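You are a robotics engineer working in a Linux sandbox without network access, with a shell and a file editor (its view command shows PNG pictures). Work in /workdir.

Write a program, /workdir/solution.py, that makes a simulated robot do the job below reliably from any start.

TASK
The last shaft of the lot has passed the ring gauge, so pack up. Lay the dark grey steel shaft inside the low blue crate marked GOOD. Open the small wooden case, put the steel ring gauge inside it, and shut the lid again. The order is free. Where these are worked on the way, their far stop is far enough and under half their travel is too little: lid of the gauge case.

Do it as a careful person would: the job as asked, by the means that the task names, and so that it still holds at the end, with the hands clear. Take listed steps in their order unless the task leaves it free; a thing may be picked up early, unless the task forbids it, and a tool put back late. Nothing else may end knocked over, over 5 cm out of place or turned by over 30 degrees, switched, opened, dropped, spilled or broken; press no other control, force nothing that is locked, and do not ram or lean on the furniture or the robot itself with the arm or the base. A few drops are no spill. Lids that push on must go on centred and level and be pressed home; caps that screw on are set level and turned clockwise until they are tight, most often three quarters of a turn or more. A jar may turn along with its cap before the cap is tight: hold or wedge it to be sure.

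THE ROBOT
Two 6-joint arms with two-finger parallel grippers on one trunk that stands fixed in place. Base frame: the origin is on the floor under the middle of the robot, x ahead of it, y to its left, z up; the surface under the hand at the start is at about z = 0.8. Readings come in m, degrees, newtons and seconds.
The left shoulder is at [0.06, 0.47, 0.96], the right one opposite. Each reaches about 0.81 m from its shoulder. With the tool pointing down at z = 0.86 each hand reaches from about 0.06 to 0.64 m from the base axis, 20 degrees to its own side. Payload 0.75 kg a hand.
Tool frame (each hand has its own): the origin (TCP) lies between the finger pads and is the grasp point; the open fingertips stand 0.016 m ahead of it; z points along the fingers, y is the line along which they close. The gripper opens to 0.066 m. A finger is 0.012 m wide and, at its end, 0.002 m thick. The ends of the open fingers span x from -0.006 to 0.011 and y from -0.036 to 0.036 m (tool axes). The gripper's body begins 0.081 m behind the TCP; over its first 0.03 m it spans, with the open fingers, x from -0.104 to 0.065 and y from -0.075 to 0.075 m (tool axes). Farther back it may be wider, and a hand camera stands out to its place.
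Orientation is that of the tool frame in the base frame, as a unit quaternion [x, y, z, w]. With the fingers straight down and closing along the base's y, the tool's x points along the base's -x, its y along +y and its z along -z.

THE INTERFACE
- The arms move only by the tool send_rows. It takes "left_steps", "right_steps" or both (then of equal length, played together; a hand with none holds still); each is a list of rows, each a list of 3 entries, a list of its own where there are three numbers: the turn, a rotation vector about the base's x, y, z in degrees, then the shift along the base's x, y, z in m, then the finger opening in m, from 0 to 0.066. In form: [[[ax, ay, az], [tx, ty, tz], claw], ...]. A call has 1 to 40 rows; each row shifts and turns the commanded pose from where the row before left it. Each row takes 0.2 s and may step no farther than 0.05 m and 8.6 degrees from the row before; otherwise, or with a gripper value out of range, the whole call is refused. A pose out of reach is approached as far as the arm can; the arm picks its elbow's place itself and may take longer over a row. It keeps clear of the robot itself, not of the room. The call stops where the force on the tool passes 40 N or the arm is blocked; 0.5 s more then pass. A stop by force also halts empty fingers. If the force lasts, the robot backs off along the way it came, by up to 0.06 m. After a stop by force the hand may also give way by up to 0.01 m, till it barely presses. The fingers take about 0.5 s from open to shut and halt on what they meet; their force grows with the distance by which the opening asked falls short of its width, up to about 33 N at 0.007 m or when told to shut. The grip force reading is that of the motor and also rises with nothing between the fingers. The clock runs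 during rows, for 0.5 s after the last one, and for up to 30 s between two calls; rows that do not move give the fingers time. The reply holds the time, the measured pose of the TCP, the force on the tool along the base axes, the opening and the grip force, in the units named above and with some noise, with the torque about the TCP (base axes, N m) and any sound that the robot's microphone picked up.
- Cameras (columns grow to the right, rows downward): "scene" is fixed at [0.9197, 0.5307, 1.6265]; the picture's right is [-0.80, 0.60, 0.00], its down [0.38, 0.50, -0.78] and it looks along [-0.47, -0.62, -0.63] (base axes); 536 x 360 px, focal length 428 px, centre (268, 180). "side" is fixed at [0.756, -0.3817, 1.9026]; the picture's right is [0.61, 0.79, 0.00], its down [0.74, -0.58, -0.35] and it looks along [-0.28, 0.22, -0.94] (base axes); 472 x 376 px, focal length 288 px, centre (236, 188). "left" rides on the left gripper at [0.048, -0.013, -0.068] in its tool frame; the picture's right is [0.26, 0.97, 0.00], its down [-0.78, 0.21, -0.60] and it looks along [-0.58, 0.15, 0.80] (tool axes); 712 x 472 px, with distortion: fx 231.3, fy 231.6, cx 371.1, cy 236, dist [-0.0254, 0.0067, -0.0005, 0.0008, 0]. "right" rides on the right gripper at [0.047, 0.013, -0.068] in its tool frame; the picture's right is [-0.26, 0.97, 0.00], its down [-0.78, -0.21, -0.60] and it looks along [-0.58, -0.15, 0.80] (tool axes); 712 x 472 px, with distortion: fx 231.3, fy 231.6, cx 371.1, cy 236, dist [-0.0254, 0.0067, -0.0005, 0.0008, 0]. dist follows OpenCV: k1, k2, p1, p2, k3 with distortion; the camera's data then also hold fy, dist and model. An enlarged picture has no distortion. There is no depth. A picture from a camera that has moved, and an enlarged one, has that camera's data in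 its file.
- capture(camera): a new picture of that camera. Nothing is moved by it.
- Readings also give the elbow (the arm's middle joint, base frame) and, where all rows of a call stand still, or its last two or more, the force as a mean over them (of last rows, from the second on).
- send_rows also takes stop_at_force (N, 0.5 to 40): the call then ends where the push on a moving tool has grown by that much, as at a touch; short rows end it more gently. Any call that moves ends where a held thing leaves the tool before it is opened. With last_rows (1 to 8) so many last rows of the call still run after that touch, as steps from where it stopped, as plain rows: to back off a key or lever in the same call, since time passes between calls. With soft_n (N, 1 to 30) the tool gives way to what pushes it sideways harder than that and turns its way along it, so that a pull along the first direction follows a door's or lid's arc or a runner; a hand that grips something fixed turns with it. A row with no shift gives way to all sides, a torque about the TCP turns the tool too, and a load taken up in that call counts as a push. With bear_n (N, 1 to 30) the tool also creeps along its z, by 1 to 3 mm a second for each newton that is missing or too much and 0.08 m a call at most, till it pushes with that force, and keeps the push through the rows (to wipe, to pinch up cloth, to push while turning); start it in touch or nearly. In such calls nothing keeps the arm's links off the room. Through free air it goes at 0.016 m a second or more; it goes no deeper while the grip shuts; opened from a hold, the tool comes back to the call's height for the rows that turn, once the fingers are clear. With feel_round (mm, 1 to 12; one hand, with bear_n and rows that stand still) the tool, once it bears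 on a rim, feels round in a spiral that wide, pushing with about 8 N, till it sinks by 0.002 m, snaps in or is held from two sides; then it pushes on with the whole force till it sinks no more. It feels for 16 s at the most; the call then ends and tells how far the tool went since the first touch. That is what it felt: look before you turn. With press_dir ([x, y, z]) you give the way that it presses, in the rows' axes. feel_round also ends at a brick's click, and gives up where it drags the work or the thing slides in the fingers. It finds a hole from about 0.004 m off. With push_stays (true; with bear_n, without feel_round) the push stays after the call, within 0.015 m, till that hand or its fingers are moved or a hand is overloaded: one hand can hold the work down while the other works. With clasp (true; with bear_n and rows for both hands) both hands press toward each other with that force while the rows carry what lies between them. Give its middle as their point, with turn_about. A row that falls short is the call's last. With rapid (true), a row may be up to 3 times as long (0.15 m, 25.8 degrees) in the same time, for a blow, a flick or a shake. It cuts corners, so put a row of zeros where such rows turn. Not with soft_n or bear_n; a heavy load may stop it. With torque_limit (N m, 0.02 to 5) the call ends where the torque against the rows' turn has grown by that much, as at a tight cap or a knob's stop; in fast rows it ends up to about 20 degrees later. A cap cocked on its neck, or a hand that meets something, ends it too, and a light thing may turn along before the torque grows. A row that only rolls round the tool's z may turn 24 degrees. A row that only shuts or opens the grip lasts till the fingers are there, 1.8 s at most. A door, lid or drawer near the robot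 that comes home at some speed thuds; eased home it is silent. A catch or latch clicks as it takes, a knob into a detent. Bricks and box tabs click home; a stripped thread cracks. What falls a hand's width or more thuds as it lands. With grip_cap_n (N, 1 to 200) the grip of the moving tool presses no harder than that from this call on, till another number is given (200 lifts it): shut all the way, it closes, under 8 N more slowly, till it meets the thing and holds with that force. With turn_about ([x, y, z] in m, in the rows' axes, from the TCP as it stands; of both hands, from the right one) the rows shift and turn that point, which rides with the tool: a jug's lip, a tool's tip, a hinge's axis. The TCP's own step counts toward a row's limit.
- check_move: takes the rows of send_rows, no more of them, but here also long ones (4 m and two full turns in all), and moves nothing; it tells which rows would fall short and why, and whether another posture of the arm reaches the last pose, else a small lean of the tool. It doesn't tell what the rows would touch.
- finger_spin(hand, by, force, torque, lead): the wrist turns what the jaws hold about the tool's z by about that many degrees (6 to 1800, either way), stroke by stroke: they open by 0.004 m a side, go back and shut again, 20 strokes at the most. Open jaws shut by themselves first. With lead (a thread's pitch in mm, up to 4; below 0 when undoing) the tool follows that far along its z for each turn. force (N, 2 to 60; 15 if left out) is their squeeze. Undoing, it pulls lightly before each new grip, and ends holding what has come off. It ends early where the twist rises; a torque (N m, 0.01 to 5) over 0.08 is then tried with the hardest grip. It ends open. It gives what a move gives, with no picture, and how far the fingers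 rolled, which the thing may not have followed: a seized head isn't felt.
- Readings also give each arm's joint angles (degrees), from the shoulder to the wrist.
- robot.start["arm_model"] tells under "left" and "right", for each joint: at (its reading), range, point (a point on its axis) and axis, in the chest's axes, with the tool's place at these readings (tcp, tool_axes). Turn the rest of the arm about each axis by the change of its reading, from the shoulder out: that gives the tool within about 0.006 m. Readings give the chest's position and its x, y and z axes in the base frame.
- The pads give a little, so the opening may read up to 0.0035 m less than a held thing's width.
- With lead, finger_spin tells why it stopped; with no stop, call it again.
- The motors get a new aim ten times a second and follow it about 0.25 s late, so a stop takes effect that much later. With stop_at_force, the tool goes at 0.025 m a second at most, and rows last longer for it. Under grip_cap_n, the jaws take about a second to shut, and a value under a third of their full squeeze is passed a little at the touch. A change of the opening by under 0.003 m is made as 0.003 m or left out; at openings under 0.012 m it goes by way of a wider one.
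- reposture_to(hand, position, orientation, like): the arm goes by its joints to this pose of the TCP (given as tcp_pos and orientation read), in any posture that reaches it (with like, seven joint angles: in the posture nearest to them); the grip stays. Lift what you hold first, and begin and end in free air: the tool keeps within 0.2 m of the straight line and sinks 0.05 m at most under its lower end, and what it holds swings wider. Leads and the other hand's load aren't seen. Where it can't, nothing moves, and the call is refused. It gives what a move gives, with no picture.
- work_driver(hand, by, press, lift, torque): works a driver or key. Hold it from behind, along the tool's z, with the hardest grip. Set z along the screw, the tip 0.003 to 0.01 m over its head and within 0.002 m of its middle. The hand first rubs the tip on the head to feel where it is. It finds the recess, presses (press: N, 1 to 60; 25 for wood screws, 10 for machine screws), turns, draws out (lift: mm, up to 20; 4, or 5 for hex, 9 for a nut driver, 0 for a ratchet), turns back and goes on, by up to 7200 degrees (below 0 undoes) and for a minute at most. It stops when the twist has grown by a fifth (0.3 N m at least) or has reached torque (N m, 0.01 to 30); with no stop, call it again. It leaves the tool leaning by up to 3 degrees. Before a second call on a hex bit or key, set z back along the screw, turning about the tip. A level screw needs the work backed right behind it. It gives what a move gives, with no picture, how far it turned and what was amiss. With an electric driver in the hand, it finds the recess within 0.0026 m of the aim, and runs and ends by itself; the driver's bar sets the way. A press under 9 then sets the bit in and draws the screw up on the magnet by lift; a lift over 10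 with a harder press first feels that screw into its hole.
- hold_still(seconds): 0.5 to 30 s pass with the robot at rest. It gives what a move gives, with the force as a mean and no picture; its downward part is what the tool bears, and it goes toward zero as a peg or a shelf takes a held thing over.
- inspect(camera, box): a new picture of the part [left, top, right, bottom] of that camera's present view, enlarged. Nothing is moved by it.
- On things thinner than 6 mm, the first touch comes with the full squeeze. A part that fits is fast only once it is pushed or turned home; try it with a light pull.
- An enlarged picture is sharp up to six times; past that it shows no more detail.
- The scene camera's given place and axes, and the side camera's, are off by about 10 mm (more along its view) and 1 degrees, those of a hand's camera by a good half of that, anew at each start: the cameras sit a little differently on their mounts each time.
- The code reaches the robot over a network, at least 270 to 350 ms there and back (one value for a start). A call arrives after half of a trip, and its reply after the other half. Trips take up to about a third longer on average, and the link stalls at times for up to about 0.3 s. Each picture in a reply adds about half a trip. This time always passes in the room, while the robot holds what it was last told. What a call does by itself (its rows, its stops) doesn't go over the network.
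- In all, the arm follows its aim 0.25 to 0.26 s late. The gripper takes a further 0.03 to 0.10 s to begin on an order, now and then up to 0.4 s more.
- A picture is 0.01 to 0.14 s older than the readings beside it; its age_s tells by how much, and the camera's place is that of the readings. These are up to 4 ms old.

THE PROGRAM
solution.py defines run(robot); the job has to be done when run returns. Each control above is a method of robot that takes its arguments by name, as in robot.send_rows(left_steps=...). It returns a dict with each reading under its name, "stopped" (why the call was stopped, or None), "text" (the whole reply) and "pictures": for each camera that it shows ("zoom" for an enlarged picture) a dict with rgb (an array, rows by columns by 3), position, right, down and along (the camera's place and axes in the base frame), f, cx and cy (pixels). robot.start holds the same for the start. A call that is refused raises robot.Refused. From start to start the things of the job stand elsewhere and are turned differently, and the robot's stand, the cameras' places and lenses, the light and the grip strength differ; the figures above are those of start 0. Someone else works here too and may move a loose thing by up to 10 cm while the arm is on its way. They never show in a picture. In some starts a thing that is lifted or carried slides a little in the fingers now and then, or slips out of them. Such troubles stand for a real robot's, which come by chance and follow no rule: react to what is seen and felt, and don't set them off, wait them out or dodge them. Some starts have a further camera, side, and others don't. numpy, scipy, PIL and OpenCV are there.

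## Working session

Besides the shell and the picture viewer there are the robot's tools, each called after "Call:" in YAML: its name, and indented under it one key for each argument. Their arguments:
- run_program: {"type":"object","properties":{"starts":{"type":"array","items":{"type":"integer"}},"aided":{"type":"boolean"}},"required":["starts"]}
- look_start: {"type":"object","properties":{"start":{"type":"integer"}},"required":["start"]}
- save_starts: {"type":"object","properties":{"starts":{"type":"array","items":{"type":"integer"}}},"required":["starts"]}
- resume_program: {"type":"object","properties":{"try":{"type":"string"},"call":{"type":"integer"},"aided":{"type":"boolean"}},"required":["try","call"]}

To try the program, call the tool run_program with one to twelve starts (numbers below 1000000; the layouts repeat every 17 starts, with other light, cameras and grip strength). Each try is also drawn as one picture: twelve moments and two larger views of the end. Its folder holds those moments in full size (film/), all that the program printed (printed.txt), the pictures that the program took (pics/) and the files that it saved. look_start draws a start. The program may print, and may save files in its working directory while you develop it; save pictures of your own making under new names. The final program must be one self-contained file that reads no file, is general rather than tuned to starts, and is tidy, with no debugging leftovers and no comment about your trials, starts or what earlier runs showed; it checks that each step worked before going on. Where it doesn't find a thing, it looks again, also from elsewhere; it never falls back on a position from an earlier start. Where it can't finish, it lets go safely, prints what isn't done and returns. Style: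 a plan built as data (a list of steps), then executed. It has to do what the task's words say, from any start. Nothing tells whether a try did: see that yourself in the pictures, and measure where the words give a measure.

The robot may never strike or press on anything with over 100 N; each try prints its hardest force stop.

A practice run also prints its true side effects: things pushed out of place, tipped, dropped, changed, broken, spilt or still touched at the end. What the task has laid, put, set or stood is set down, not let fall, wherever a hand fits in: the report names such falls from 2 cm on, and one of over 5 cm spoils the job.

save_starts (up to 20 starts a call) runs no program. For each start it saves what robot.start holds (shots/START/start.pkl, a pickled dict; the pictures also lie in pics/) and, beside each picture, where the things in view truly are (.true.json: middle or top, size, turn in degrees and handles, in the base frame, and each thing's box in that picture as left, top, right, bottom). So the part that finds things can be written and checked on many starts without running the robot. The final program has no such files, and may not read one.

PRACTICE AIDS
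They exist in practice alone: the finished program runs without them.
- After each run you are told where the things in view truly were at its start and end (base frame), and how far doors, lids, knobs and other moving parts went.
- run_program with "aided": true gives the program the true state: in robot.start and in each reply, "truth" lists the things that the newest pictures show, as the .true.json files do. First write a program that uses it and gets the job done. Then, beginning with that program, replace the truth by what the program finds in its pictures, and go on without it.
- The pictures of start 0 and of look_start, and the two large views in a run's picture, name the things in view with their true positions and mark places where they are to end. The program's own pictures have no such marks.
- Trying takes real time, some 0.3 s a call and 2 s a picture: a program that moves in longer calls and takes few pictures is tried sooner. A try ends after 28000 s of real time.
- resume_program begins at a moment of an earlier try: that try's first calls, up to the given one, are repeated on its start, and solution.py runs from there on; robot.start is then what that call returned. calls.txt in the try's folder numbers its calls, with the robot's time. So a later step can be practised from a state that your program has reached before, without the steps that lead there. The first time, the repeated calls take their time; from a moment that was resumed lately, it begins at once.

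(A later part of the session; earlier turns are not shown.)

```bash
cd /workdir; cat dev/p/4_arm.py
```

```text
# ---------------------------------------------------------------- the estimate

class Belief:
    """One Gaussian estimate over several groups of values."""

    def __init__(self):
        self.slots, self.mean, self.covariance = {}, np.zeros(0), np.zeros((0, 0))

    def __contains__(self, key):
        return key in self.slots

    def __getitem__(self, key):
        return self.mean[self.slots[key]]

    def copy(self):
        other = Belief()
        other.slots, other.mean, other.covariance = dict(self.slots), self.mean.copy(), self.covariance.copy()
        return other

    def adopt(self, other):
        self.slots, self.mean, self.covariance = other.slots, other.mean, other.covariance

    def renew(self, key, mean, sigmas):
        """Replace all that was known of one group."""
        if key not in self.slots:
            self.slots[key] = len(self.mean) + np.arange(len(sigmas))
            self.mean, self.covariance = (np.pad(old, (0, len(sigmas))) for old in (self.mean, self.covariance))
        slot = self.slots[key]
        self.mean[slot] = mean
        self.covariance[slot] = self.covariance[:, slot] = 0
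        self.covariance[slot, slot] = np.square(sigmas)

    def loosen(self, key, sigmas):
        self.covariance[self.slots[key], self.slots[key]] += np.square(sigmas)

    def marginal(self, keys):
        slot = np.concatenate([self.slots[key] for key in keys])
        return self.mean[slot], self.covariance[np.ix_(slot, slot)]

    def absorb(self, keys, mean, covariance):
        """Take over a better estimate of some groups, and what follows from it for the others."""
        slot = np.concatenate([self.slots[key] for key in keys])
        old_mean, old_covariance = self.marginal(keys)
        gain = np.linalg.solve(old_covariance, self.covariance[slot]).T
        self.mean = self.mean + gain @ (mean - old_mean)
        self.covariance = self.covariance + gain @ (covariance - old_covariance) @ gain.T


# ---------------------------------------------------------------- the arms
# An aim is a hand's (x, y, z, yaw, roll, pitch). With no angles the fingers point down and close
# along y; pitch leans them ahead, about the line along which they close.

OPEN = 0.066
DOWN = np.diag([-1.0, 1.0, -1.0])
WRIST = 0.216           # from the fingertips back to the wrist's centre
SPAN = 0.606            # the upper arm and the forearm, which are about equally long
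REACH = 0.594           # from the shoulder to the wrist's centre, with a little to spare
TWIST = 160 * DEG       # how far the hand may turn on the wrist
BEND = 8 * DEG          # a wrist that is bent less than this makes the forearm roll over
ROLL = 100 * DEG        # how far the forearm may roll
PLAY = np.radians([[-0.2, -2.0, -0.65, -0.1, -0.2, -0.3],   # by so much a command leads its joint, going
                   [0.2, 0.0, 0.2, 0.1, 0.2, 0.3]])         # one way and the other
STEADY_ERROR = [2 * DEG] * 6 + [0.003] * 3                  # of the joints' readings and the arm's base
DRIFT = np.array([0.08 * DEG] * 6 + [0.0003] * 3)           # how these may change from look to look
POSTURE_ERROR = [0.0012] * 3 + [0.4 * DEG] * 3              # what these leave of the hand's error
GRIPPER = np.vstack([box_edges(low, high) for low, high in (
    ((-0.042, -0.076, -0.116), (0.028, 0.076, -0.090)),     # rail
    ((0.028, -0.025, -0.116), (0.064, 0.025, -0.088)),      # hand camera
    ((-0.118, -0.027, -0.155), (-0.050, 0.027, -0.113)),    # bracket
    ((-0.035, -0.035, -0.250), (0.035, 0.035, -0.116)))])   # wrist


@dataclass(frozen=True)
class Grip:
    width: tuple    # the least and the greatest opening that tell that the thing is held
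    gape: float     # the opening on the way to it
    release: float  # the opening that lets it go


GRIPS = {SHAFT: Grip((0.005, 0.013), 0.044, 0.024),
         RING: Grip((0.0285, 0.035), 0.056, 0.044),
         CASE: Grip((0.024, 0.031), OPEN, 0.055)}


@dataclass(frozen=True)
class Load:
    thing: Thing
    hold: tuple         # the fingers' pitch against it, and how far ahead of its middle they are
    points: np.ndarray  # its outline in the hand's frame


def gripper_points(*openings):
    """Points on the gripper's surface at one or more openings, in the hand's frame."""
    opening, depth, ahead, outer, side = grid(openings, np.arange(0, 0.09, 0.008), (0, 1), (0, 1), (-1, 1)).T
    x = np.where(ahead, np.maximum(-0.0055 - 0.38 * depth, -0.032), np.minimum(0.0055 + 0.28 * depth, 0.025))
    y = side * (opening / 2 + outer * np.minimum(0.002 + 0.43 * depth, 0.026))
    return np.vstack([GRIPPER, np.c_[x, y, -depth]])


def turn_at(aims):
    angles = np.reshape(aims, (-1, 6))[:, 3:] * (1, 1, -1)
    return (Rotation.from_euler("ZXY", angles).as_matrix() @ DOWN).reshape(np.shape(aims)[:-1] + (3, 3))


def carried(aims, points):
    """Where points of the hand's frame lie at each aim."""
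    return np.asarray(points) @ np.swapaxes(turn_at(aims), -1, -2) + np.asarray(aims)[..., None, :3]


def backed(aims, distance, aside=0.0):
    """The aims drawn back along the fingers, and aside toward the hand's camera."""
    return np.concatenate([carried(aims, [(aside, 0, -distance)])[..., 0, :], aims[..., 3:]], -1)


def lifted(aims, height):
    return aims + np.array([0, 0, height, 0, 0, 0])


def aims_on(state, aims):
    """Aims given in a thing's frame, in the base frame."""
    yaw, roll, pitch = np.moveaxis(aims[..., 3:], -1, 0)
    angles = np.stack([yaw + state[YAW], roll, pitch + state[TILT] * np.cos(yaw)], -1)
    return np.concatenate([placed(stance(state), aims[..., :3]), angles], -1)


class Arm:
    """One arm: where its hand truly is, and how to get it somewhere."""

    def __init__(self, robot, side, belief):
        self.robot, self.side, self.belief = robot, side, belief
        model = robot.start["arm_model"][side]
        chest = frame(robot.start["chest position"], np.transpose(robot.start["chest axes"]))
        self.turning = np.any(model["axis"], axis=1)
        self.axes = np.array(model["axis"])[self.turning] @ chest[:3, :3].T
        self.pivots = placed(chest, model["point"])[self.turning]
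        self.zero = np.radians(model["at"])[self.turning]
        self.home = chest @ frame(model["tcp"], Rotation.from_matrix(np.transpose(model["tool_axes"])).as_matrix()) @ TIPS
        self.shoulder = self.pivots[1]
        self.errors = ((side, "steady"), (side, "posture"))
        belief.renew(self.errors[0], 0, STEADY_ERROR)
        belief.renew(self.errors[1], 0, POSTURE_ERROR)
        self.read(robot.start)
        self.lead = PLAY.mean(0)
        self.claw, self.parked = OPEN, False
        self.load = None    # the thing that it holds
        self.stated_mount = self.mount = self.field = None

    def forward(self, joints):
        """The hand's pose at these joint angles, and how it changes with each."""
        motion, lines = np.eye(4), []
        for axis, pivot, angle in zip(self.axes, self.pivots, joints - self.zero):
            lines.append((motion[:3, :3] @ axis, placed(motion, pivot)))
            turn = cv2.Rodrigues(axis * angle)[0]
            motion = motion @ frame(pivot - turn @ pivot, turn)
        pose, (axes, pivots) = motion @ self.home, np.swapaxes(lines, 0, 1)
        return pose, np.vstack([np.cross(axes, pose[:3, 3] - pivots).T, axes.T])

    def inverse(self, goal, joints):
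        for _ in range(5):
            pose, slopes = self.forward(joints)
            joints = joints + np.linalg.solve(slopes.T @ slopes + 1e-5 * np.eye(6), slopes.T @ difference(goal, pose))
        return joints

    def read(self, reply):
        tool = frame(reply[self.side + "_tcp_pos"], Rotation.from_quat(reply[self.side + "_orientation"]).as_matrix())
        self.joints = self.inverse(tool @ TIPS, np.radians(reply[self.side + "_joint angles"])[self.turning])
        self.opening = reply[self.side + "_opening"]

    def hand(self, errors=None):
        """The hand's true pose, given the errors of the readings."""
        errors = self.belief.marginal(self.errors)[0] if errors is None else errors
        return shifted(self.forward(self.joints + errors[:6])[0], errors[9:15] + np.r_[errors[6:9], 0, 0, 0])

    def joints_for(self, aim, near):
        errors = self.belief.marginal(self.errors)[0]
        goal = shifted(frame(aim[:3], turn_at(aim)), -errors[9:15] - np.r_[errors[6:9], 0, 0, 0])
        return self.inverse(goal, near + errors[:6]) - errors[:6]

    def aim(self):
        hand = self.hand()
        return np.r_[hand[:3, 3], Rotation.from_matrix(hand[:3, :3] @ DOWN).as_euler("ZXY") * (1, 1, -1)]

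    def wrist(self, aims):
        """For each aim, the wrist's place from the shoulder, and the direction of the arm's plane."""
        wrist = backed(aims, WRIST)[..., :3] - self.shoulder
        return wrist, np.arctan2(wrist[..., 1], wrist[..., 0])

    def strain(self, aims):
        """How awkward each aim is for this arm; infinite where it is out of reach."""
        flat = np.reshape(aims, (-1, 6))
        wrist, azimuth = self.wrist(flat)
        stretch = np.linalg.norm(wrist, axis=1)
        droop = np.arccos(np.minimum(stretch / SPAN, 1)) - np.arcsin(wrist[:, 2] / stretch)
        forearm = Rotation.from_euler("ZY", np.c_[azimuth, droop])
        fingers = Rotation.from_euler("ZXY", flat[:, 3:] * (1, 1, -1) + (0, 0, np.pi / 2))
        roll, bend, twist = np.abs((forearm.inv() * fingers).as_euler("XYX")).T
        cost = ((np.hypot(flat[:, 4], flat[:, 5]) / (25 * DEG)) ** 2 + 8 * ramp(stretch, 0.54, REACH) ** 2
                + 3 * ramp(bend, 2.5 * BEND, BEND) ** 2 + 2 * (roll / ROLL) ** 8 + 0.3 * (twist / TWIST) ** 2)
        reached = (stretch < REACH) & (roll < ROLL) & (bend > BEND) & (twist < TWIST)
        return np.where(reached, cost, np.inf).reshape(np.shape(aims)[:-1])

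    def way(self, *corners):
        """Short steps along straight lines from aim to aim, drawn in where they are out of reach."""
        corners = np.array(corners)
        azimuth = self.wrist(corners)[1]
        corners[:, 3] = azimuth + wrapped(corners[:, 3] - azimuth)
        steps = []
        for start, end in zip(corners, corners[1:]):
            count = max(np.linalg.norm((end - start)[:3]) / 0.02, np.linalg.norm((end - start)[3:]) / (5 * DEG))
            steps.extend(np.linspace(start, end, int(count) + 2)[1:])
        steps = np.array(steps)
        wrist = self.wrist(steps)[0]
        allowed = np.sqrt(np.maximum((REACH + 0.002) ** 2 - wrist[:, 2] ** 2, 0))
        steps[:, :2] -= wrist[:, :2] * np.maximum(1 - allowed / np.linalg.norm(wrist[:, :2], axis=1), 0)[:, None]
        return steps

    def tool(self, joints):
        return self.forward(joints)[0] @ np.linalg.inv(TIPS)

    def rows_between(self, start, end):
        """The rows that change the commanded pose as much as the tool's between two postures."""
        change = difference(self.tool(end), self.tool(start))
        lengths = np.linalg.norm(change[:3]) / 0.045, np.linalg.norm(change[3:]) / (8 * DEG), abs(end - start)[2] / (6 * DEG)
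        count = int(max(lengths)) + 1
        return [[np.degrees(change[3:] / count).tolist(), (change[:3] / count).tolist(), self.claw]] * count

    def send(self, rows, **options):
        """Send rows and a last one that stands still; returns why the robot stopped, if it did."""
        rows = rows + [[[0, 0, 0], [0, 0, 0], self.claw]]
        for first in range(0, len(rows), 40):
            reply = self.robot.send_rows(**{self.side + "_steps": rows[first:first + 40]}, **options)
            self.read(reply)
            if reply["stopped"]:
                self.lead = np.zeros(6)
                return reply["stopped"]
        return None

    def follow(self, aims, **options):
        """Move through aims, leading each joint by its play; returns why the robot stopped, if it did."""
        joints, rows = self.joints, []
        for aim in self.way(self.aim(), *aims):
            ahead = self.joints_for(aim, joints)
            lead = np.clip(self.lead + 15 * (ahead - joints), *PLAY)
            rows += self.rows_between(joints + self.lead, ahead + lead)
            joints, self.lead = ahead, lead
        self.parked = False
        stopped = self.send(rows, **options)
        if self.load and not self.holds(self.load.thing):
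            raise Trouble(f"the {self.load.thing.name} slipped out of the fingers")
        return stopped

    def move(self, *aims, within=0.006):
        """Move through aims, and go on till the fingertips are near enough to the last one.

        A stop right at that aim is let pass: friction alone can bring one on in an outstretched arm."""
        for _ in range(3):
            stopped = self.follow(aims)
            aims = self.way(aims[-1], aims[-1])
            miss = self.aim()[:3] - aims[-1, :3]
            if stopped or np.linalg.norm(miss / within) < 1:
                break
        if np.linalg.norm(miss) > (0.01 if stopped else 0.04):
            raise Trouble(f"the {self.side} hand did not get there ({stopped or 'out of reach'})")

    def unroll(self):
        """If the forearm has rolled over, go up into free air and take the usual posture again."""
        if abs(self.joints[3]) > ROLL + 20 * DEG:
            self.follow([lifted(self.aim(), 0.12)])
            goal = frame(self.aim()[:3], DOWN)
            self.read(self.robot.reposture_to(
                hand=self.side, position=goal[:3, 3].tolist(), orientation=Rotation.from_matrix(DOWN).as_quat().tolist(),
                like=self.robot.start[self.side + "_joint angles"]))
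            self.lead = np.zeros(6)

    def grip(self, opening, force=200):
        """Take all strain off the joints, then set the fingers."""
        rows = self.rows_between(self.joints + self.lead, self.joints + PLAY.mean(0))
        self.lead, self.claw = PLAY.mean(0), opening
        self.send(rows, grip_cap_n=force)

    def holds(self, thing):
        return GRIPS[thing].width[0] < self.opening < GRIPS[thing].width[1]

    def calibrate(self):
        """Find how the camera truly sits on the hand, at a place where the fingers stand out."""
        fits = []
        while len(fits) < 4 and not any(share > 0.9 for _, share in fits):
            if fits:
                self.move(self.aim() + (0.03, 0, 0.02, 0, 0, 8 * DEG), within=0.02)
            picture = self.robot.capture(camera=self.side)["pictures"][self.side]
            self.stated_mount = np.linalg.inv(self.forward(self.joints)[0]) @ camera_pose(picture)
            fits.append(fit_mount(View(picture, self.stated_mount), self.stated_mount, self.opening))
        self.mount = max(fits, key=lambda fit: fit[1])[0]
        print("  mount", self.side, [round(fit[1], 2) for fit in fits])  #DEV
        self.field = View(picture, self.mount)
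        self.field.hide_fingers(np.eye(4), OPEN)

    def unseen(self, aims, points):
        """For each aim, the share of some points that are out of the picture or behind the fingers."""
        in_hand = (points - aims[:, None, :3]) @ turn_at(aims)
        clear = cv2.erode(np.pad(self.field.clear[1:-1, 1:-1], 1), np.ones((41, 41), np.uint8))
        return 1 - sample(clear, self.field.pixels(in_hand)).mean(1)

    def view(self):
        picture = self.robot.capture(camera=self.side)["pictures"][self.side]
        self.joints = self.inverse(camera_pose(picture) @ np.linalg.inv(self.stated_mount), self.joints)
        view = View(picture, self.hand() @ self.mount)
        view.hide_fingers(self.hand(), self.opening)
        if self.load:
            points = self.load.points[local(self.mount, self.load.points)[:, 2] > 0.01]
            view.hide(view.pixels(points, self.mount))
        return view
```

```bash
cd /workdir; cat dev/p/5_job.py
```

```text
# ---------------------------------------------------------------- what is known of the bench

BENCH_SOLID = (np.eye(4), (-1, -2, 0), (2, 2, BENCH - 0.006))


class Scene:
    """Where the things are, as far as the cameras have shown."""

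    def __init__(self):
        self.belief = Belief()
        self.seen = set()       # the pairs of an arm and a thing that its camera has measured
        self.unsettled = set()  # the things that have fallen, or whose lid has been worked

    def __contains__(self, thing):
        return thing in self.belief

    def __getitem__(self, thing):
        """A thing's state; all zeros if it is unknown, and for None, which stands for the bench."""
        return self.belief[thing] if thing in self else np.zeros(6)

    def expect(self, thing, state, belief=None):
        """Note roughly where a thing is."""
        play = np.multiply(thing.play, thing in self.unsettled)
        (belief or self.belief).renew(thing, state, np.r_[0.03, 0.03, 0 if thing is RING else 0.2, play] + 1e-4)

    def doubt(self, arm):
        """Take the estimate of an arm less on trust."""
        self.belief.loosen(arm.errors[0], 6 * DRIFT)

    def holder_at(self, spot):
        for holder, (half_size, _) in INSIDES.items():
            if holder in self and (np.abs(local(stance(self[holder]), np.r_[spot[:2], 0])[:2]) < half_size).all():
                return holder
        return None

    def floor(self, thing, spot):
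        """How far above the bench a thing rests at this spot."""
        holder = self.holder_at(spot) if thing in (SHAFT, RING) else None
        return INSIDES[holder][1] if holder else 0.0

    def gape(self, thing):
        """How wide the fingers open to take a thing; there is less room in a holder."""
        return GRIPS[thing].release if self.floor(thing, self[thing]) else GRIPS[thing].gape

    def obstacles(self, without=None, lid=None):
        boxes = [BENCH_SOLID]
        for thing in THINGS:
            if thing in self and thing is not without:
                solids = thing.solids(self[thing][LID] if lid is None else lid)
                boxes += [(stance(self[thing]) @ pose, low, high) for pose, low, high in solids]
        return boxes

    def measure(self, arm, view, thing, guess=None):
        """Fit a thing's outline in a hand's view: where it is believed to be, or else near a guess.

        Returns the share of the outline that fits, and the belief that follows from the fit."""
        def corners(values):
            state = values[-7:-1]
            return [placed(stance(state), part) for part in thing.parts(state[LID])]

        def outline(values):
            weights = silhouette(corners(values), (arm.hand(values) @ arm.mount)[:3, 3])
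            return weights[:, weights[0] @ np.vstack(thing.parts(0))[:, 2] > thing.skirt]

        def locate(values, weights):
            return local(arm.hand(values) @ arm.mount, weights @ np.vstack(corners(values)))

        belief, keys = self.belief.copy(), (*arm.errors, thing, "bias")
        belief.loosen(arm.errors[0], DRIFT)
        if guess is not None:
            self.expect(thing, guess, belief)
            if (arm, thing) in self.seen:   # either the thing has moved or the arm's estimate is off
                belief.loosen(arm.errors[0], 6 * DRIFT)
        belief.renew(arm.errors[1], 0, POSTURE_ERROR)
        belief.renew("bias", 0, [1.0])
        values, covariance, share = fit_outline(
            view, view.contrast(thing.colour), outline, locate, belief.marginal(keys), thing.slack)
        belief.absorb(keys, values, covariance)
        if thing is CASE:
            share *= view.explained(thing.colour, [local(arm.hand(values) @ arm.mount, part) for part in corners(values)])
        self.report = dict(outline=view.project(locate(values, outline(values)[0])))  #DEV
        return share, belief

    def likely_states(self, thing, spot, in_doubt):
        """The states in which a thing may lie at a spot."""
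        postures = [(LID_SHUT, self.floor(thing, spot), 0)]
        if thing in self.unsettled:
            postures = [self[thing][LID:]] + ([*postures, *thing.postures] if in_doubt else [])
        return [np.r_[spot[:2], self[thing][YAW], posture] for posture in postures]

    def guesses(self, view, thing, spot, in_doubt):
        """The states from which to fit a thing that is sought round a spot."""
        if thing in self:
            yield self[thing]
        for like in self.likely_states(thing, spot, in_doubt):
            score, state = search(view, thing, (spot[:2] - 0.15, spot[:2] + 0.15), like)
            if score > 0.3:
                yield state

    def look(self, arm, thing, spot, in_doubt=False):
        """Seek a thing round a spot with a hand's camera and measure it; tells whether it is there."""
        view = arm.view()
        fits = [self.measure(arm, view, thing)] if (arm, thing) in self.seen else []
        if not fits or fits[0][0] < 0.85:
            fits += [self.measure(arm, view, thing, guess) for guess in self.guesses(view, thing, spot, in_doubt)]
        if thing is CASE and in_doubt:      # when it is shut, only its tab tells its front from its back
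            fits += [self.measure(arm, view, thing, belief[thing] + (0, 0, np.pi, 0, 0, 0))
                     for share, belief in fits if share > 0.5 and belief[thing][LID] < 10 * DEG]
        best = max((share for share, _ in fits), default=0)
        if best < 0.65:
            return False
        self.belief.adopt(next(belief for share, belief in fits if share > best - 0.04))
        self.seen.add((arm, thing))
        return True

    def survey(self, views, thing):
        """The states in which the fixed cameras see a thing, the likeliest first."""
        hits = [search(view, thing, thing.area, like)
                for view in views for like in self.likely_states(thing, thing.area[0], in_doubt=True)]
        return [state for score, state in sorted(hits, key=lambda hit: -hit[0]) if score > 0.35]


# ---------------------------------------------------------------- choosing the hand's aims

GRASP_HEIGHT = 0.005                        # the middle of the shaft and of the ring
PINCH = np.array([0.056, 0.0, 0.023])       # where the fingers pinch the tab, in the lid's frame
PITCHES = np.radians([0, 10, -10, 15, 20, -20, 25, 30, 35, 40, 45])
OFFSETS = (0, -0.02, 0.02, -0.04, 0.04)      # from the middle of a shaft that has fallen
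RELAY_COST = 3.0
PINCH_DEPTH = 0.006                         # how far the fingertips reach past that point
STEEP = 62 * DEG                            # beyond this angle the hand turns with the lid
HALTS = np.radians([76, 83, 90])            # where the lid may be let go for a new grip


def cost_of(plan):
    return plan[0]


def choose(arm, options, openings, obstacles, extra=0.0):
    """The cost and the number of the best option; each is a list of aims that the hand has to take."""
    def crowding(aims, points):
        wanted = 0.003 - 0.25 * np.maximum(points[:, 2], -0.1)
        room = (clearance(carried(aims, points), obstacles) / wanted).min((-2, -1))
        return np.where(room > 0.2, 10 * np.maximum(1 - room, 0) ** 2, np.inf)

    points, costs, best = gripper_points(*openings), arm.strain(options).max(1) + extra, (np.inf, 0)
    if costs.min() < np.inf:
        cheapest = np.argsort(costs)[:min(4000, np.isfinite(costs).sum())]
        at_least = costs[cheapest] + crowding(options[cheapest, :1], points[::7])
        for bound, k in sorted(zip(at_least, cheapest))[:300]:
            if bound < best[0]:
                best = min(best, (costs[k] + crowding(options[k], points), k))
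    return best


def held_at(middles, offset):
    """The aims of a hand that holds a thing so far ahead of its middle, which is at these aims."""
    aims = backed(middles, -GRASP_HEIGHT)
    aims[:, :2] += offset * np.c_[np.cos(aims[:, 3]), np.sin(aims[:, 3])]
    return aims


def choose_grasp(scene, arm, thing, hold):
    """The cost of taking the shaft or the ring with this hold, and the aim in its frame."""
    pitch, offset = hold
    yaws = (0, np.pi) if thing is SHAFT else np.arange(0, 360, 10) * DEG
    aims = held_at(grid([0], [0], [GRASP_HEIGHT], yaws, np.arange(-30, 31, 5) * DEG, [pitch]), offset)
    options = aims_on(scene[thing], np.stack([aims, backed(aims, 0.04), lifted(aims, 0.06)], 1))
    extra = 2 * np.abs(aims[:, 4]) / (5 * DEG) + (offset / 0.015) ** 2
    cost, k = choose(arm, options, (scene.gape(thing), GRIPS[thing].width[1]), scene.obstacles(without=thing), extra)
    return cost, aims[k]


def berths_in_crate(pitch):
    aims = grid(np.arange(-0.06, 0.02, 0.005), np.arange(-0.06, 0.061, 0.01), [CRATE_FLOOR + GRASP_HEIGHT],
                np.arange(-55, 56, 5) * DEG, np.arange(-30, 31, 5) * DEG, [pitch])
    ends = np.abs(aims[:, :2]) + SHAFT_LENGTH / 2 * np.abs([np.cos(aims[:, 3]), np.sin(aims[:, 3])]).T
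    fits = (CRATE_INNER - ends).min(1) > 0.016
    spare = (CRATE_INNER - ends - (0.03, 0)).min(1)     # other shafts lie along an end wall
    extra = 3 * ramp(spare, 0.04, 0.015) ** 2 + 8 * ramp(spare, 0.015, -0.01) + (aims[:, 4] / (25 * DEG)) ** 2
    return aims[fits], extra[fits]


def berths_in_case(pitch):
    aims = grid((0.002, 0.008), (-0.02, 0, 0.02), [CASE_FLOOR + GRASP_HEIGHT], np.arange(0, 360, 15) * DEG,
                np.radians([-10, 0, 10]), pitch + np.radians([-10, 0, 10]))
    return aims, (aims[:, 1] / 0.04) ** 2 + (np.hypot(aims[:, 4], aims[:, 5] - pitch) / (10 * DEG)) ** 2


def berths_on_bench(scene, taker, thing, pitch):
    """Free places from which an arm can take the thing on."""
    aims = grid(np.arange(0.33, 0.46, 0.025), np.arange(-0.3, 0.301, 0.025), [GRASP_HEIGHT],
                np.arange(0, 360, 30) * DEG, [0], [0])
    covered = carried(lifted(aims, BENCH), box_edges(*thing.solids(0)[0][1:], spacing=0.03))
    room = clearance(covered, scene.obstacles(without=thing)[1:]).min(1)
    away = np.linalg.norm(aims[:, :2] - taker.shoulder[:2], axis=1)
    aims[:, 5] = pitch
    return aims, 10 * ramp(room, 0.07, 0.02) + 4 * ramp(away, 0.45, 0.65) + 10 * ramp(covered[..., 0].min(1), 0.3, 0.27)


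def choose_berth(scene, arm, thing, hold, holder, taker=None):
    """The cost of leaving a thing in a holder, or else on the bench for an arm to take, and the aim there."""
    pitch, offset = hold
    middles, extra = (berths_in_crate(pitch) if holder is CRATE else
                      berths_in_case(pitch) if holder is CASE else berths_on_bench(scene, taker or arm, thing, pitch))
    aims = held_at(middles, offset)
    options = aims_on(scene[holder], np.stack([aims, lifted(aims, 0.03), lifted(aims, 0.06)], 1))
    cost, k = choose(arm, options, [GRIPS[thing].release], scene.obstacles(without=thing), extra)
    return cost, aims[k]


def choose_route(scene, arms, thing, holder):
    """The arm that takes a thing, its hold, and where it leaves it: in the holder, or on the bench for an arm."""
    @cache
    def berth(arm, hold, *place):
        return choose_berth(scene, arm, thing, hold, *place)[0]

    onward, taker = min(((RELAY_COST + (pitch / (25 * DEG)) ** 2 + berth(arm, (pitch, 0), holder), arm)
                         for arm in arms for pitch in PITCHES), key=cost_of)
    routes = []
    for arm, hold in product(arms, product(PITCHES, OFFSETS if thing is SHAFT and thing in scene.unsettled else [0])):
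        grasp = choose_grasp(scene, arm, thing, hold)[0]
        if grasp < np.inf:
            routes.append((grasp + berth(arm, hold, holder), arm, hold, (holder, None)))
            if onward < berth(arm, hold, holder):
                routes.append((grasp + onward + berth(arm, hold, None, taker), arm, hold, (None, taker)))
    cost, *route = min(routes, key=cost_of, default=[np.inf])
    if cost == np.inf:
        raise Trouble(f"the {thing.name} is out of reach")
    print("route %.1f" % cost, route[0].side, round(route[1][0] / DEG), route[1][1], route[2][0] and route[2][0].name)  #DEV
    return route


def stroke(state, end, attitude, pinch=PINCH):
    """The lid's angles from a state to an end, and the aims in the case's frame that hold its tab there.

    The fingers close on the tab's sides, so that it can turn between them as on a pivot. Where the
    lid stands steep, the pivot's friction would drag the light case along, so the hand turns with
    the lid. A push along the lid would tip the case up, so the hand draws on it a little."""
    start, (yaw, roll, lean) = np.clip(state[LID], LID_SHUT, LID_OPEN), attitude
    angles = np.linspace(start, end, int(abs(end - start) / (13 * DEG)) + 2)
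    arc = np.array([placed(swing(angle), pinch) for angle in angles])
    arc[1:, 2] += 0.0015 * ramp(angles[1:], 30 * DEG, 50 * DEG)
    if end < start:
        arc[1:, 0] += 0.007 * ramp(angles[1:], 80 * DEG, 55 * DEG) * ramp(angles[1:], 5 * DEG, 30 * DEG)
    pitch = (lean + np.maximum(angles - STEEP, 0)) * np.cos(yaw)
    return angles, backed(np.stack(np.broadcast_arrays(*arc.T, yaw, roll, pitch), -1), -PINCH_DEPTH)


def choose_swing(scene, arms, goal):
    """The arm that swings the lid toward a goal, the angle to which it takes it, and its attitude.

    The stroke ends at a halt on the way if the wrist cannot turn with the lid so far in one go."""
    state, obstacles, strokes = scene[CASE], scene.obstacles(lid=LID_SHUT), []
    halts = [halt for halt in HALTS if min(state[LID], goal) + 8 * DEG < halt < max(state[LID], goal) - 8 * DEG]
    attitudes = grid((0, np.pi), np.radians([-10, 0, 10]), np.arange(-70, 41, 3) * DEG)
    for arm, end in product(arms, [goal, *halts]):
        paths = stroke(state, end, attitudes.T[..., None])[1]
        options = aims_on(state, np.concatenate([paths, backed(paths[:, [0, -1]], 0.03)], 1))
        rest = 2 * (end != goal) + abs(max(goal, STEEP) - max(end, STEEP)) / (10 * DEG)
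        cost, k = choose(arm, options, [GRIPS[CASE].release], obstacles, rest + (attitudes[:, 1] / (5 * DEG)) ** 2)
        strokes.append((cost, arm, end, attitudes[k]))
    cost, *choice = min(strokes, key=cost_of)
    print("swing %.1f" % cost, choice[0].side, np.degrees([state[LID], choice[1]]), np.degrees(choice[2]))  #DEV
    if cost == np.inf:
        raise Trouble("the lid is out of reach")
    return choice


def choose_outlook(scene, arm, thing, state):
    """An aim from which the hand's camera sees a thing in this state, if there is one."""
    azimuth = np.arctan2(*(state[:2] - arm.shoulder[:2])[::-1])
    turns = grid(state[:1], state[1:2], [BENCH], azimuth + np.radians([0, -30, 30, -60, 60]), [0], np.arange(0, 60, 4) * DEG)
    steps = grid(thing.sight + np.array([0, 0.04]), (-0.02, 0.01, 0.04, 0.07, 0.14, 0.2))
    aims = np.vstack([backed(turns, *step) for step in steps])
    eyes, target = carried(aims, [arm.mount[:3, 3]]), placed(stance(state), thing.height * UP)
    sight_lines = target + np.linspace(0.15, 1, 20)[:, None] * (eyes - target)
    extra = (8 * ramp(clearance(sight_lines, scene.obstacles(without=thing)).min(1), 0.02, 0)
             + 8 * arm.unseen(aims, placed(stance(state), np.vstack(thing.parts(state[LID]))))
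             + 20 * np.linalg.norm(eyes[:, 0] - target, axis=1))
    cost, k = choose(arm, aims[:, None], [OPEN], scene.obstacles(without=arm.load and arm.load.thing), extra)
    return aims[k] if cost < np.inf else None


# ---------------------------------------------------------------- the job

class Job:
    def __init__(self, robot):
        self.robot, self.scene = robot, Scene()
        self.arms = [Arm(robot, side, self.scene.belief) for side in ("left", "right")]
        self.destination = None     # of the thing that is being carried: its holder, or who takes it on

    # -------- moving

    def cross(self, arm, goal, within):
        """Go up, across and down, as low as clears everything."""
        arm.unroll()
        start, obstacles = arm.aim(), self.scene.obstacles(without=arm.load and arm.load.thing)
        points = np.vstack([gripper_points(arm.claw)] + ([arm.load.points] if arm.load else []))
        for height in max(start[2], goal[2]) + np.arange(0, 0.25, 0.015):
            above = [lifted(aim, height - aim[2]) for aim in (start, goal)]
            if clearance(carried(arm.way(*above), points), obstacles).min() > 0.022:
                break
        arm.move(*above, goal, within=within)

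    def park(self, arm):
        if not arm.parked:
            self.cross(arm, np.array([0.33, 0.9 * arm.shoulder[1], BENCH + 0.2, 0, 0, arm.load.hold[0] if arm.load else 0]), 0.03)
            arm.parked = True

    def travel(self, arm, goal, within=0.006):
        for other in self.arms:
            if other is not arm:
                self.park(other)
        self.cross(arm, goal, within)

    def lower(self, arm, aim, floor):
        """Go down gently to an aim; if that is near the floor under it, till the hand or its load touches."""
        gap = carried(aim, gripper_points(arm.opening))[:, 2].min() - BENCH - floor
        aim = lifted(aim, max(-gap, 0))
        arm.move(lifted(aim, 0.014), within=(0.004, 0.004, 0.012))
        for depth in (0.004, 0.008, 0.012) if gap < 0.01 else (0,):
            stopped = arm.follow([lifted(aim, -depth)], stop_at_force=15)
            height = arm.aim()[2] - aim[2]
            if height < 0.007 and (stopped or height > 0.0025 - depth):
                return
        if height > 0.007:
            raise Trouble(f"the {arm.side} hand did not get down")

    # -------- seeing

    def fixed_views(self):
        for arm in self.arms:
            self.park(arm)
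        pictures = [self.robot.capture(camera=name)["pictures"][name]
                    for name in ("scene", "side") if name in self.robot.start["pictures"]]
        return [View(picture, camera_pose(picture)) for picture in pictures]

    def spots(self, thing):
        """Where to seek a thing: where it was, where the fixed cameras see it, then all over."""
        if thing in self.scene:
            yield self.scene[thing]
        yield from self.scene.survey(self.fixed_views(), thing)[:2]
        yield from grid(*(np.arange(low + 0.16, high, 0.2) for low, high in zip(*thing.area)), *[[0]] * 4)

    def look(self, arm, thing, spot, in_doubt=False):
        """Tells whether a thing is seen. One that has fallen is seen from either side, too, to tell its height."""
        if not self.scene.look(arm, thing, spot, in_doubt):
            return False
        if thing in self.scene.unsettled and thing is not CASE:
            here, pose = arm.aim(), stance(self.scene[thing])
            step = np.r_[0.15 * np.linalg.norm(placed(arm.hand(), arm.mount[:3, 3]) - pose[:3, 3]) * pose[:3, 1], 0, 0, 0]
            for aside in (here + step, here - step):
                if choose(arm, aside[None, None], [arm.claw], self.scene.obstacles(without=thing))[0] < np.inf:
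                    arm.move(aside)
                    self.scene.look(arm, thing, self.scene[thing])
        return True

    def find(self, thing, arm=None):
        """Seek a thing and measure it, with this arm or the nearest; returns the arm."""
        for spot in self.spots(thing):
            looker = arm or min(self.arms, key=lambda arm: np.linalg.norm(arm.shoulder[:2] - spot[:2]))
            outlook = choose_outlook(self.scene, looker, thing, spot)
            if outlook is not None:
                self.travel(looker, outlook, 0.02)
                if not looker.load and looker.claw < OPEN:
                    looker.grip(OPEN)
                if self.look(looker, thing, spot, in_doubt=True):
                    return looker
        raise Missing(f"the {thing.name} was not found")

    def close_in(self, arm, thing, stations):
        """Go from aim to aim in a thing's frame, and measure the thing anew at each."""
        for k, station in enumerate(stations):
            state = self.scene[thing]
            if k == 0:
                self.travel(arm, aims_on(state, station))
            else:
                arm.move(aims_on(state, station))
            if not self.look(arm, thing, state):
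                self.scene.doubt(arm)
                raise Trouble(f"the {thing.name} is not where it was")
            moved = difference(stance(self.scene[thing]), stance(state))
            if np.linalg.norm(moved[:3]) > 0.025 or np.linalg.norm(moved[3:]) > 12 * DEG:
                raise Trouble(f"the {thing.name} has been moved")

    # -------- handling

    def pick(self, arm, thing, hold):
        cost, aim = choose_grasp(self.scene, arm, thing, hold)
        print("grasp %.1f" % cost, np.degrees(aim[3:]))  #DEV
        if cost == np.inf:
            raise Trouble(f"the {thing.name} is out of reach")
        arm.grip(self.scene.gape(thing))
        self.close_in(arm, thing, [backed(aim, 0.05), backed(aim, 0.02)])
        state = self.scene[thing]
        self.lower(arm, aims_on(state, aim), self.scene.floor(thing, state))
        arm.grip(0)
        if not arm.holds(thing):
            self.scene.doubt(arm)
            raise Trouble(f"the fingers missed the {thing.name}")
        arm.load = Load(thing, hold, local(arm.hand(), placed(stance(state), box_edges(*thing.solids(0)[0][1:]))))
        self.scene.unsettled.discard(thing)
        arm.move(lifted(arm.aim(), 0.03), within=0.02)

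    def put(self, arm, holder=None, taker=None):
        """Set the load down in a holder, or else on the bench for an arm to take."""
        thing = arm.load.thing
        if holder is CASE or (holder and (arm, holder) not in self.scene.seen):
            self.find(holder, arm)
        cost, aim = choose_berth(self.scene, arm, thing, arm.load.hold, holder, taker)
        print("berth %.1f" % cost, aim[:3] * 1000, np.degrees(aim[3:]))  #DEV
        if cost == np.inf:
            self.destination = (None, None)
            raise Trouble(f"there is no place within reach for the {thing.name}")
        if holder:
            self.close_in(arm, holder, [lifted(aim, 0.045) if holder is CASE else aim + (-0.16, 0, 0.1, 0, 0, 0)])
        there = aims_on(self.scene[holder], aim)
        self.travel(arm, lifted(there, 0.03), 0.015)
        self.lower(arm, there, self.scene.floor(thing, there))
        self.let_go(arm)

    def let_go(self, arm):
        """Open the fingers, note where their load is, and draw the hand back."""
        load, arm.load, aim = arm.load, None, arm.aim()
        if load:
            self.scene.expect(load.thing, np.r_[carried(aim, load.points).mean(0)[:2], aim[3], 0,
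                                                self.scene.floor(load.thing, aim), 0])
        arm.grip(GRIPS[load.thing].release if load else max(arm.claw, min(arm.opening + 0.02, OPEN)))
        arm.move(lifted(arm.aim(), 0.05), within=0.02)

    # -------- the steps and their checks

    def get_ready(self):
        for arm in self.arms:
            self.park(arm)
            arm.calibrate()
        views = self.fixed_views()
        for thing in THINGS:
            for state in self.scene.survey(views, thing)[:1]:
                self.scene.expect(thing, state)
        self.find(CRATE)

    def is_ready(self):
        return any(thing is CRATE for _, thing in self.scene.seen)

    def carrier(self, thing):
        return next((arm for arm in self.arms if arm.load and arm.load.thing is thing), None)

    def transfer(self, thing, holder):
        arm = self.carrier(thing)
        if arm is None:
            arm, hold, self.destination = choose_route(self.scene, self.arms, thing, holder)
            for part in (self.destination[0], thing):
                if part and (arm, part) not in self.scene.seen:
                    self.find(part, arm)
            if STAND in self.scene and (arm, STAND) not in self.scene.seen:
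                if np.linalg.norm(self.scene[STAND][:2] - self.scene[thing][:2]) < 0.22:
                    self.scene.look(arm, STAND, self.scene[STAND])
            self.pick(arm, thing, hold)
        self.put(arm, *self.destination)

    def is_inside(self, thing, holder):
        """Whether a thing lies in a holder. If it fell there, it has yet to be set down properly."""
        if self.carrier(thing):
            return False
        arm, fallen = self.find(thing), thing in self.scene.unsettled
        if fallen or self.scene.holder_at(self.scene[thing]) is holder:
            self.find(holder, arm)
        return not fallen and self.scene.holder_at(self.scene[thing]) is holder

    def swing_lid(self, goal):
        arm, end, attitude = choose_swing(self.scene, self.arms, max(goal, 2 * DEG))
        if (arm, CASE) not in self.scene.seen:
            self.find(CASE, arm)
        arm.grip(GRIPS[CASE].gape)
        first = stroke(self.scene[CASE], end, attitude)[1][0]
        self.close_in(arm, CASE, [backed(first, 0.05), backed(first, 0.02)])
        state = self.scene[CASE]
        angles, path = stroke(state, end, attitude)
        arm.move(aims_on(state, path[0]), within=0.0015)
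        arm.grip(0, force=5)
        self.scene.unsettled.add(CASE)
        pinch = local(stance(state) @ swing(angles[0]), backed(arm.aim(), PINCH_DEPTH)[:3])
        for angle, aim in zip(angles[1:], aims_on(state, stroke(state, end, attitude, pinch)[1][1:])):
            if not arm.holds(CASE) or arm.follow([aim]):
                break
            self.scene.expect(CASE, np.r_[state[:LID], angle, 0, 0])
        arm.grip(GRIPS[CASE].release)
        arm.move(backed(arm.aim(), 0.04), within=0.02)

    def lid_is(self, goal):
        self.find(CASE)
        return abs(self.scene[CASE][LID] - goal) < (3.5 if goal == LID_SHUT else 12) * DEG

    def withdraw(self):
        for arm in self.arms:
            self.park(arm)

    def hands_are_clear(self):
        return all(arm.parked for arm in self.arms)

    # -------- trouble

    def recover(self, give_up=False):
        """Get each hand that is at work into free air; giving up, it first sets its load down."""
        self.scene.seen.clear()
        for arm in self.arms:
            if arm.load and not arm.holds(arm.load.thing):
                self.scene.unsettled.add(arm.load.thing)
                self.let_go(arm)
            elif arm.load and give_up:
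                self.put(arm)
            elif arm.load:
                arm.move(lifted(arm.aim(), 0.02), within=0.02)
            elif not arm.parked:
                self.let_go(arm)


@dataclass(frozen=True)
class Step:
    words: str
    act: Callable           # does it
    is_done: Callable       # looks whether it is done
    arguments: tuple = ()
    needs: str = None       # the step without which it makes no sense


PLAN = [
    Step("look over the bench", Job.get_ready, Job.is_ready),
    Step("lay the shaft in the crate", Job.transfer, Job.is_inside, (SHAFT, CRATE), needs="look over the bench"),
    Step("open the case", Job.swing_lid, Job.lid_is, (LID_OPEN,)),
    Step("put the ring gauge in the case", Job.transfer, Job.is_inside, (RING, CASE), needs="open the case"),
    Step("shut the case", Job.swing_lid, Job.lid_is, (LID_SHUT,), needs="open the case"),
    Step("draw the hands back", Job.withdraw, Job.hands_are_clear),
]
TRIES = 8


def execute(job, step):
    """Work at a step till it is seen to be done; tells whether it is."""
    troubles = (Trouble, job.robot.Refused)
    for tries_left in range(TRIES, -1, -1):
        try:
            if step.is_done(job, *step.arguments):
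                return True
            if tries_left:
                step.act(job, *step.arguments)
        except troubles as trouble:
            print(f"{step.words}: {trouble}")
            with suppress(*troubles):
                job.recover()
            if isinstance(trouble, Missing):
                break
    with suppress(*troubles):
        job.recover(give_up=True)
    return False


def run(robot):
    job, undone = Job(robot), []
    for step in PLAN:
        print("STEP", step.words)  #DEV
        if step.needs in undone or not execute(job, step):
            undone.append(step.words)
    print("Not done: " + "; ".join(undone) if undone else "All is packed up.")
```

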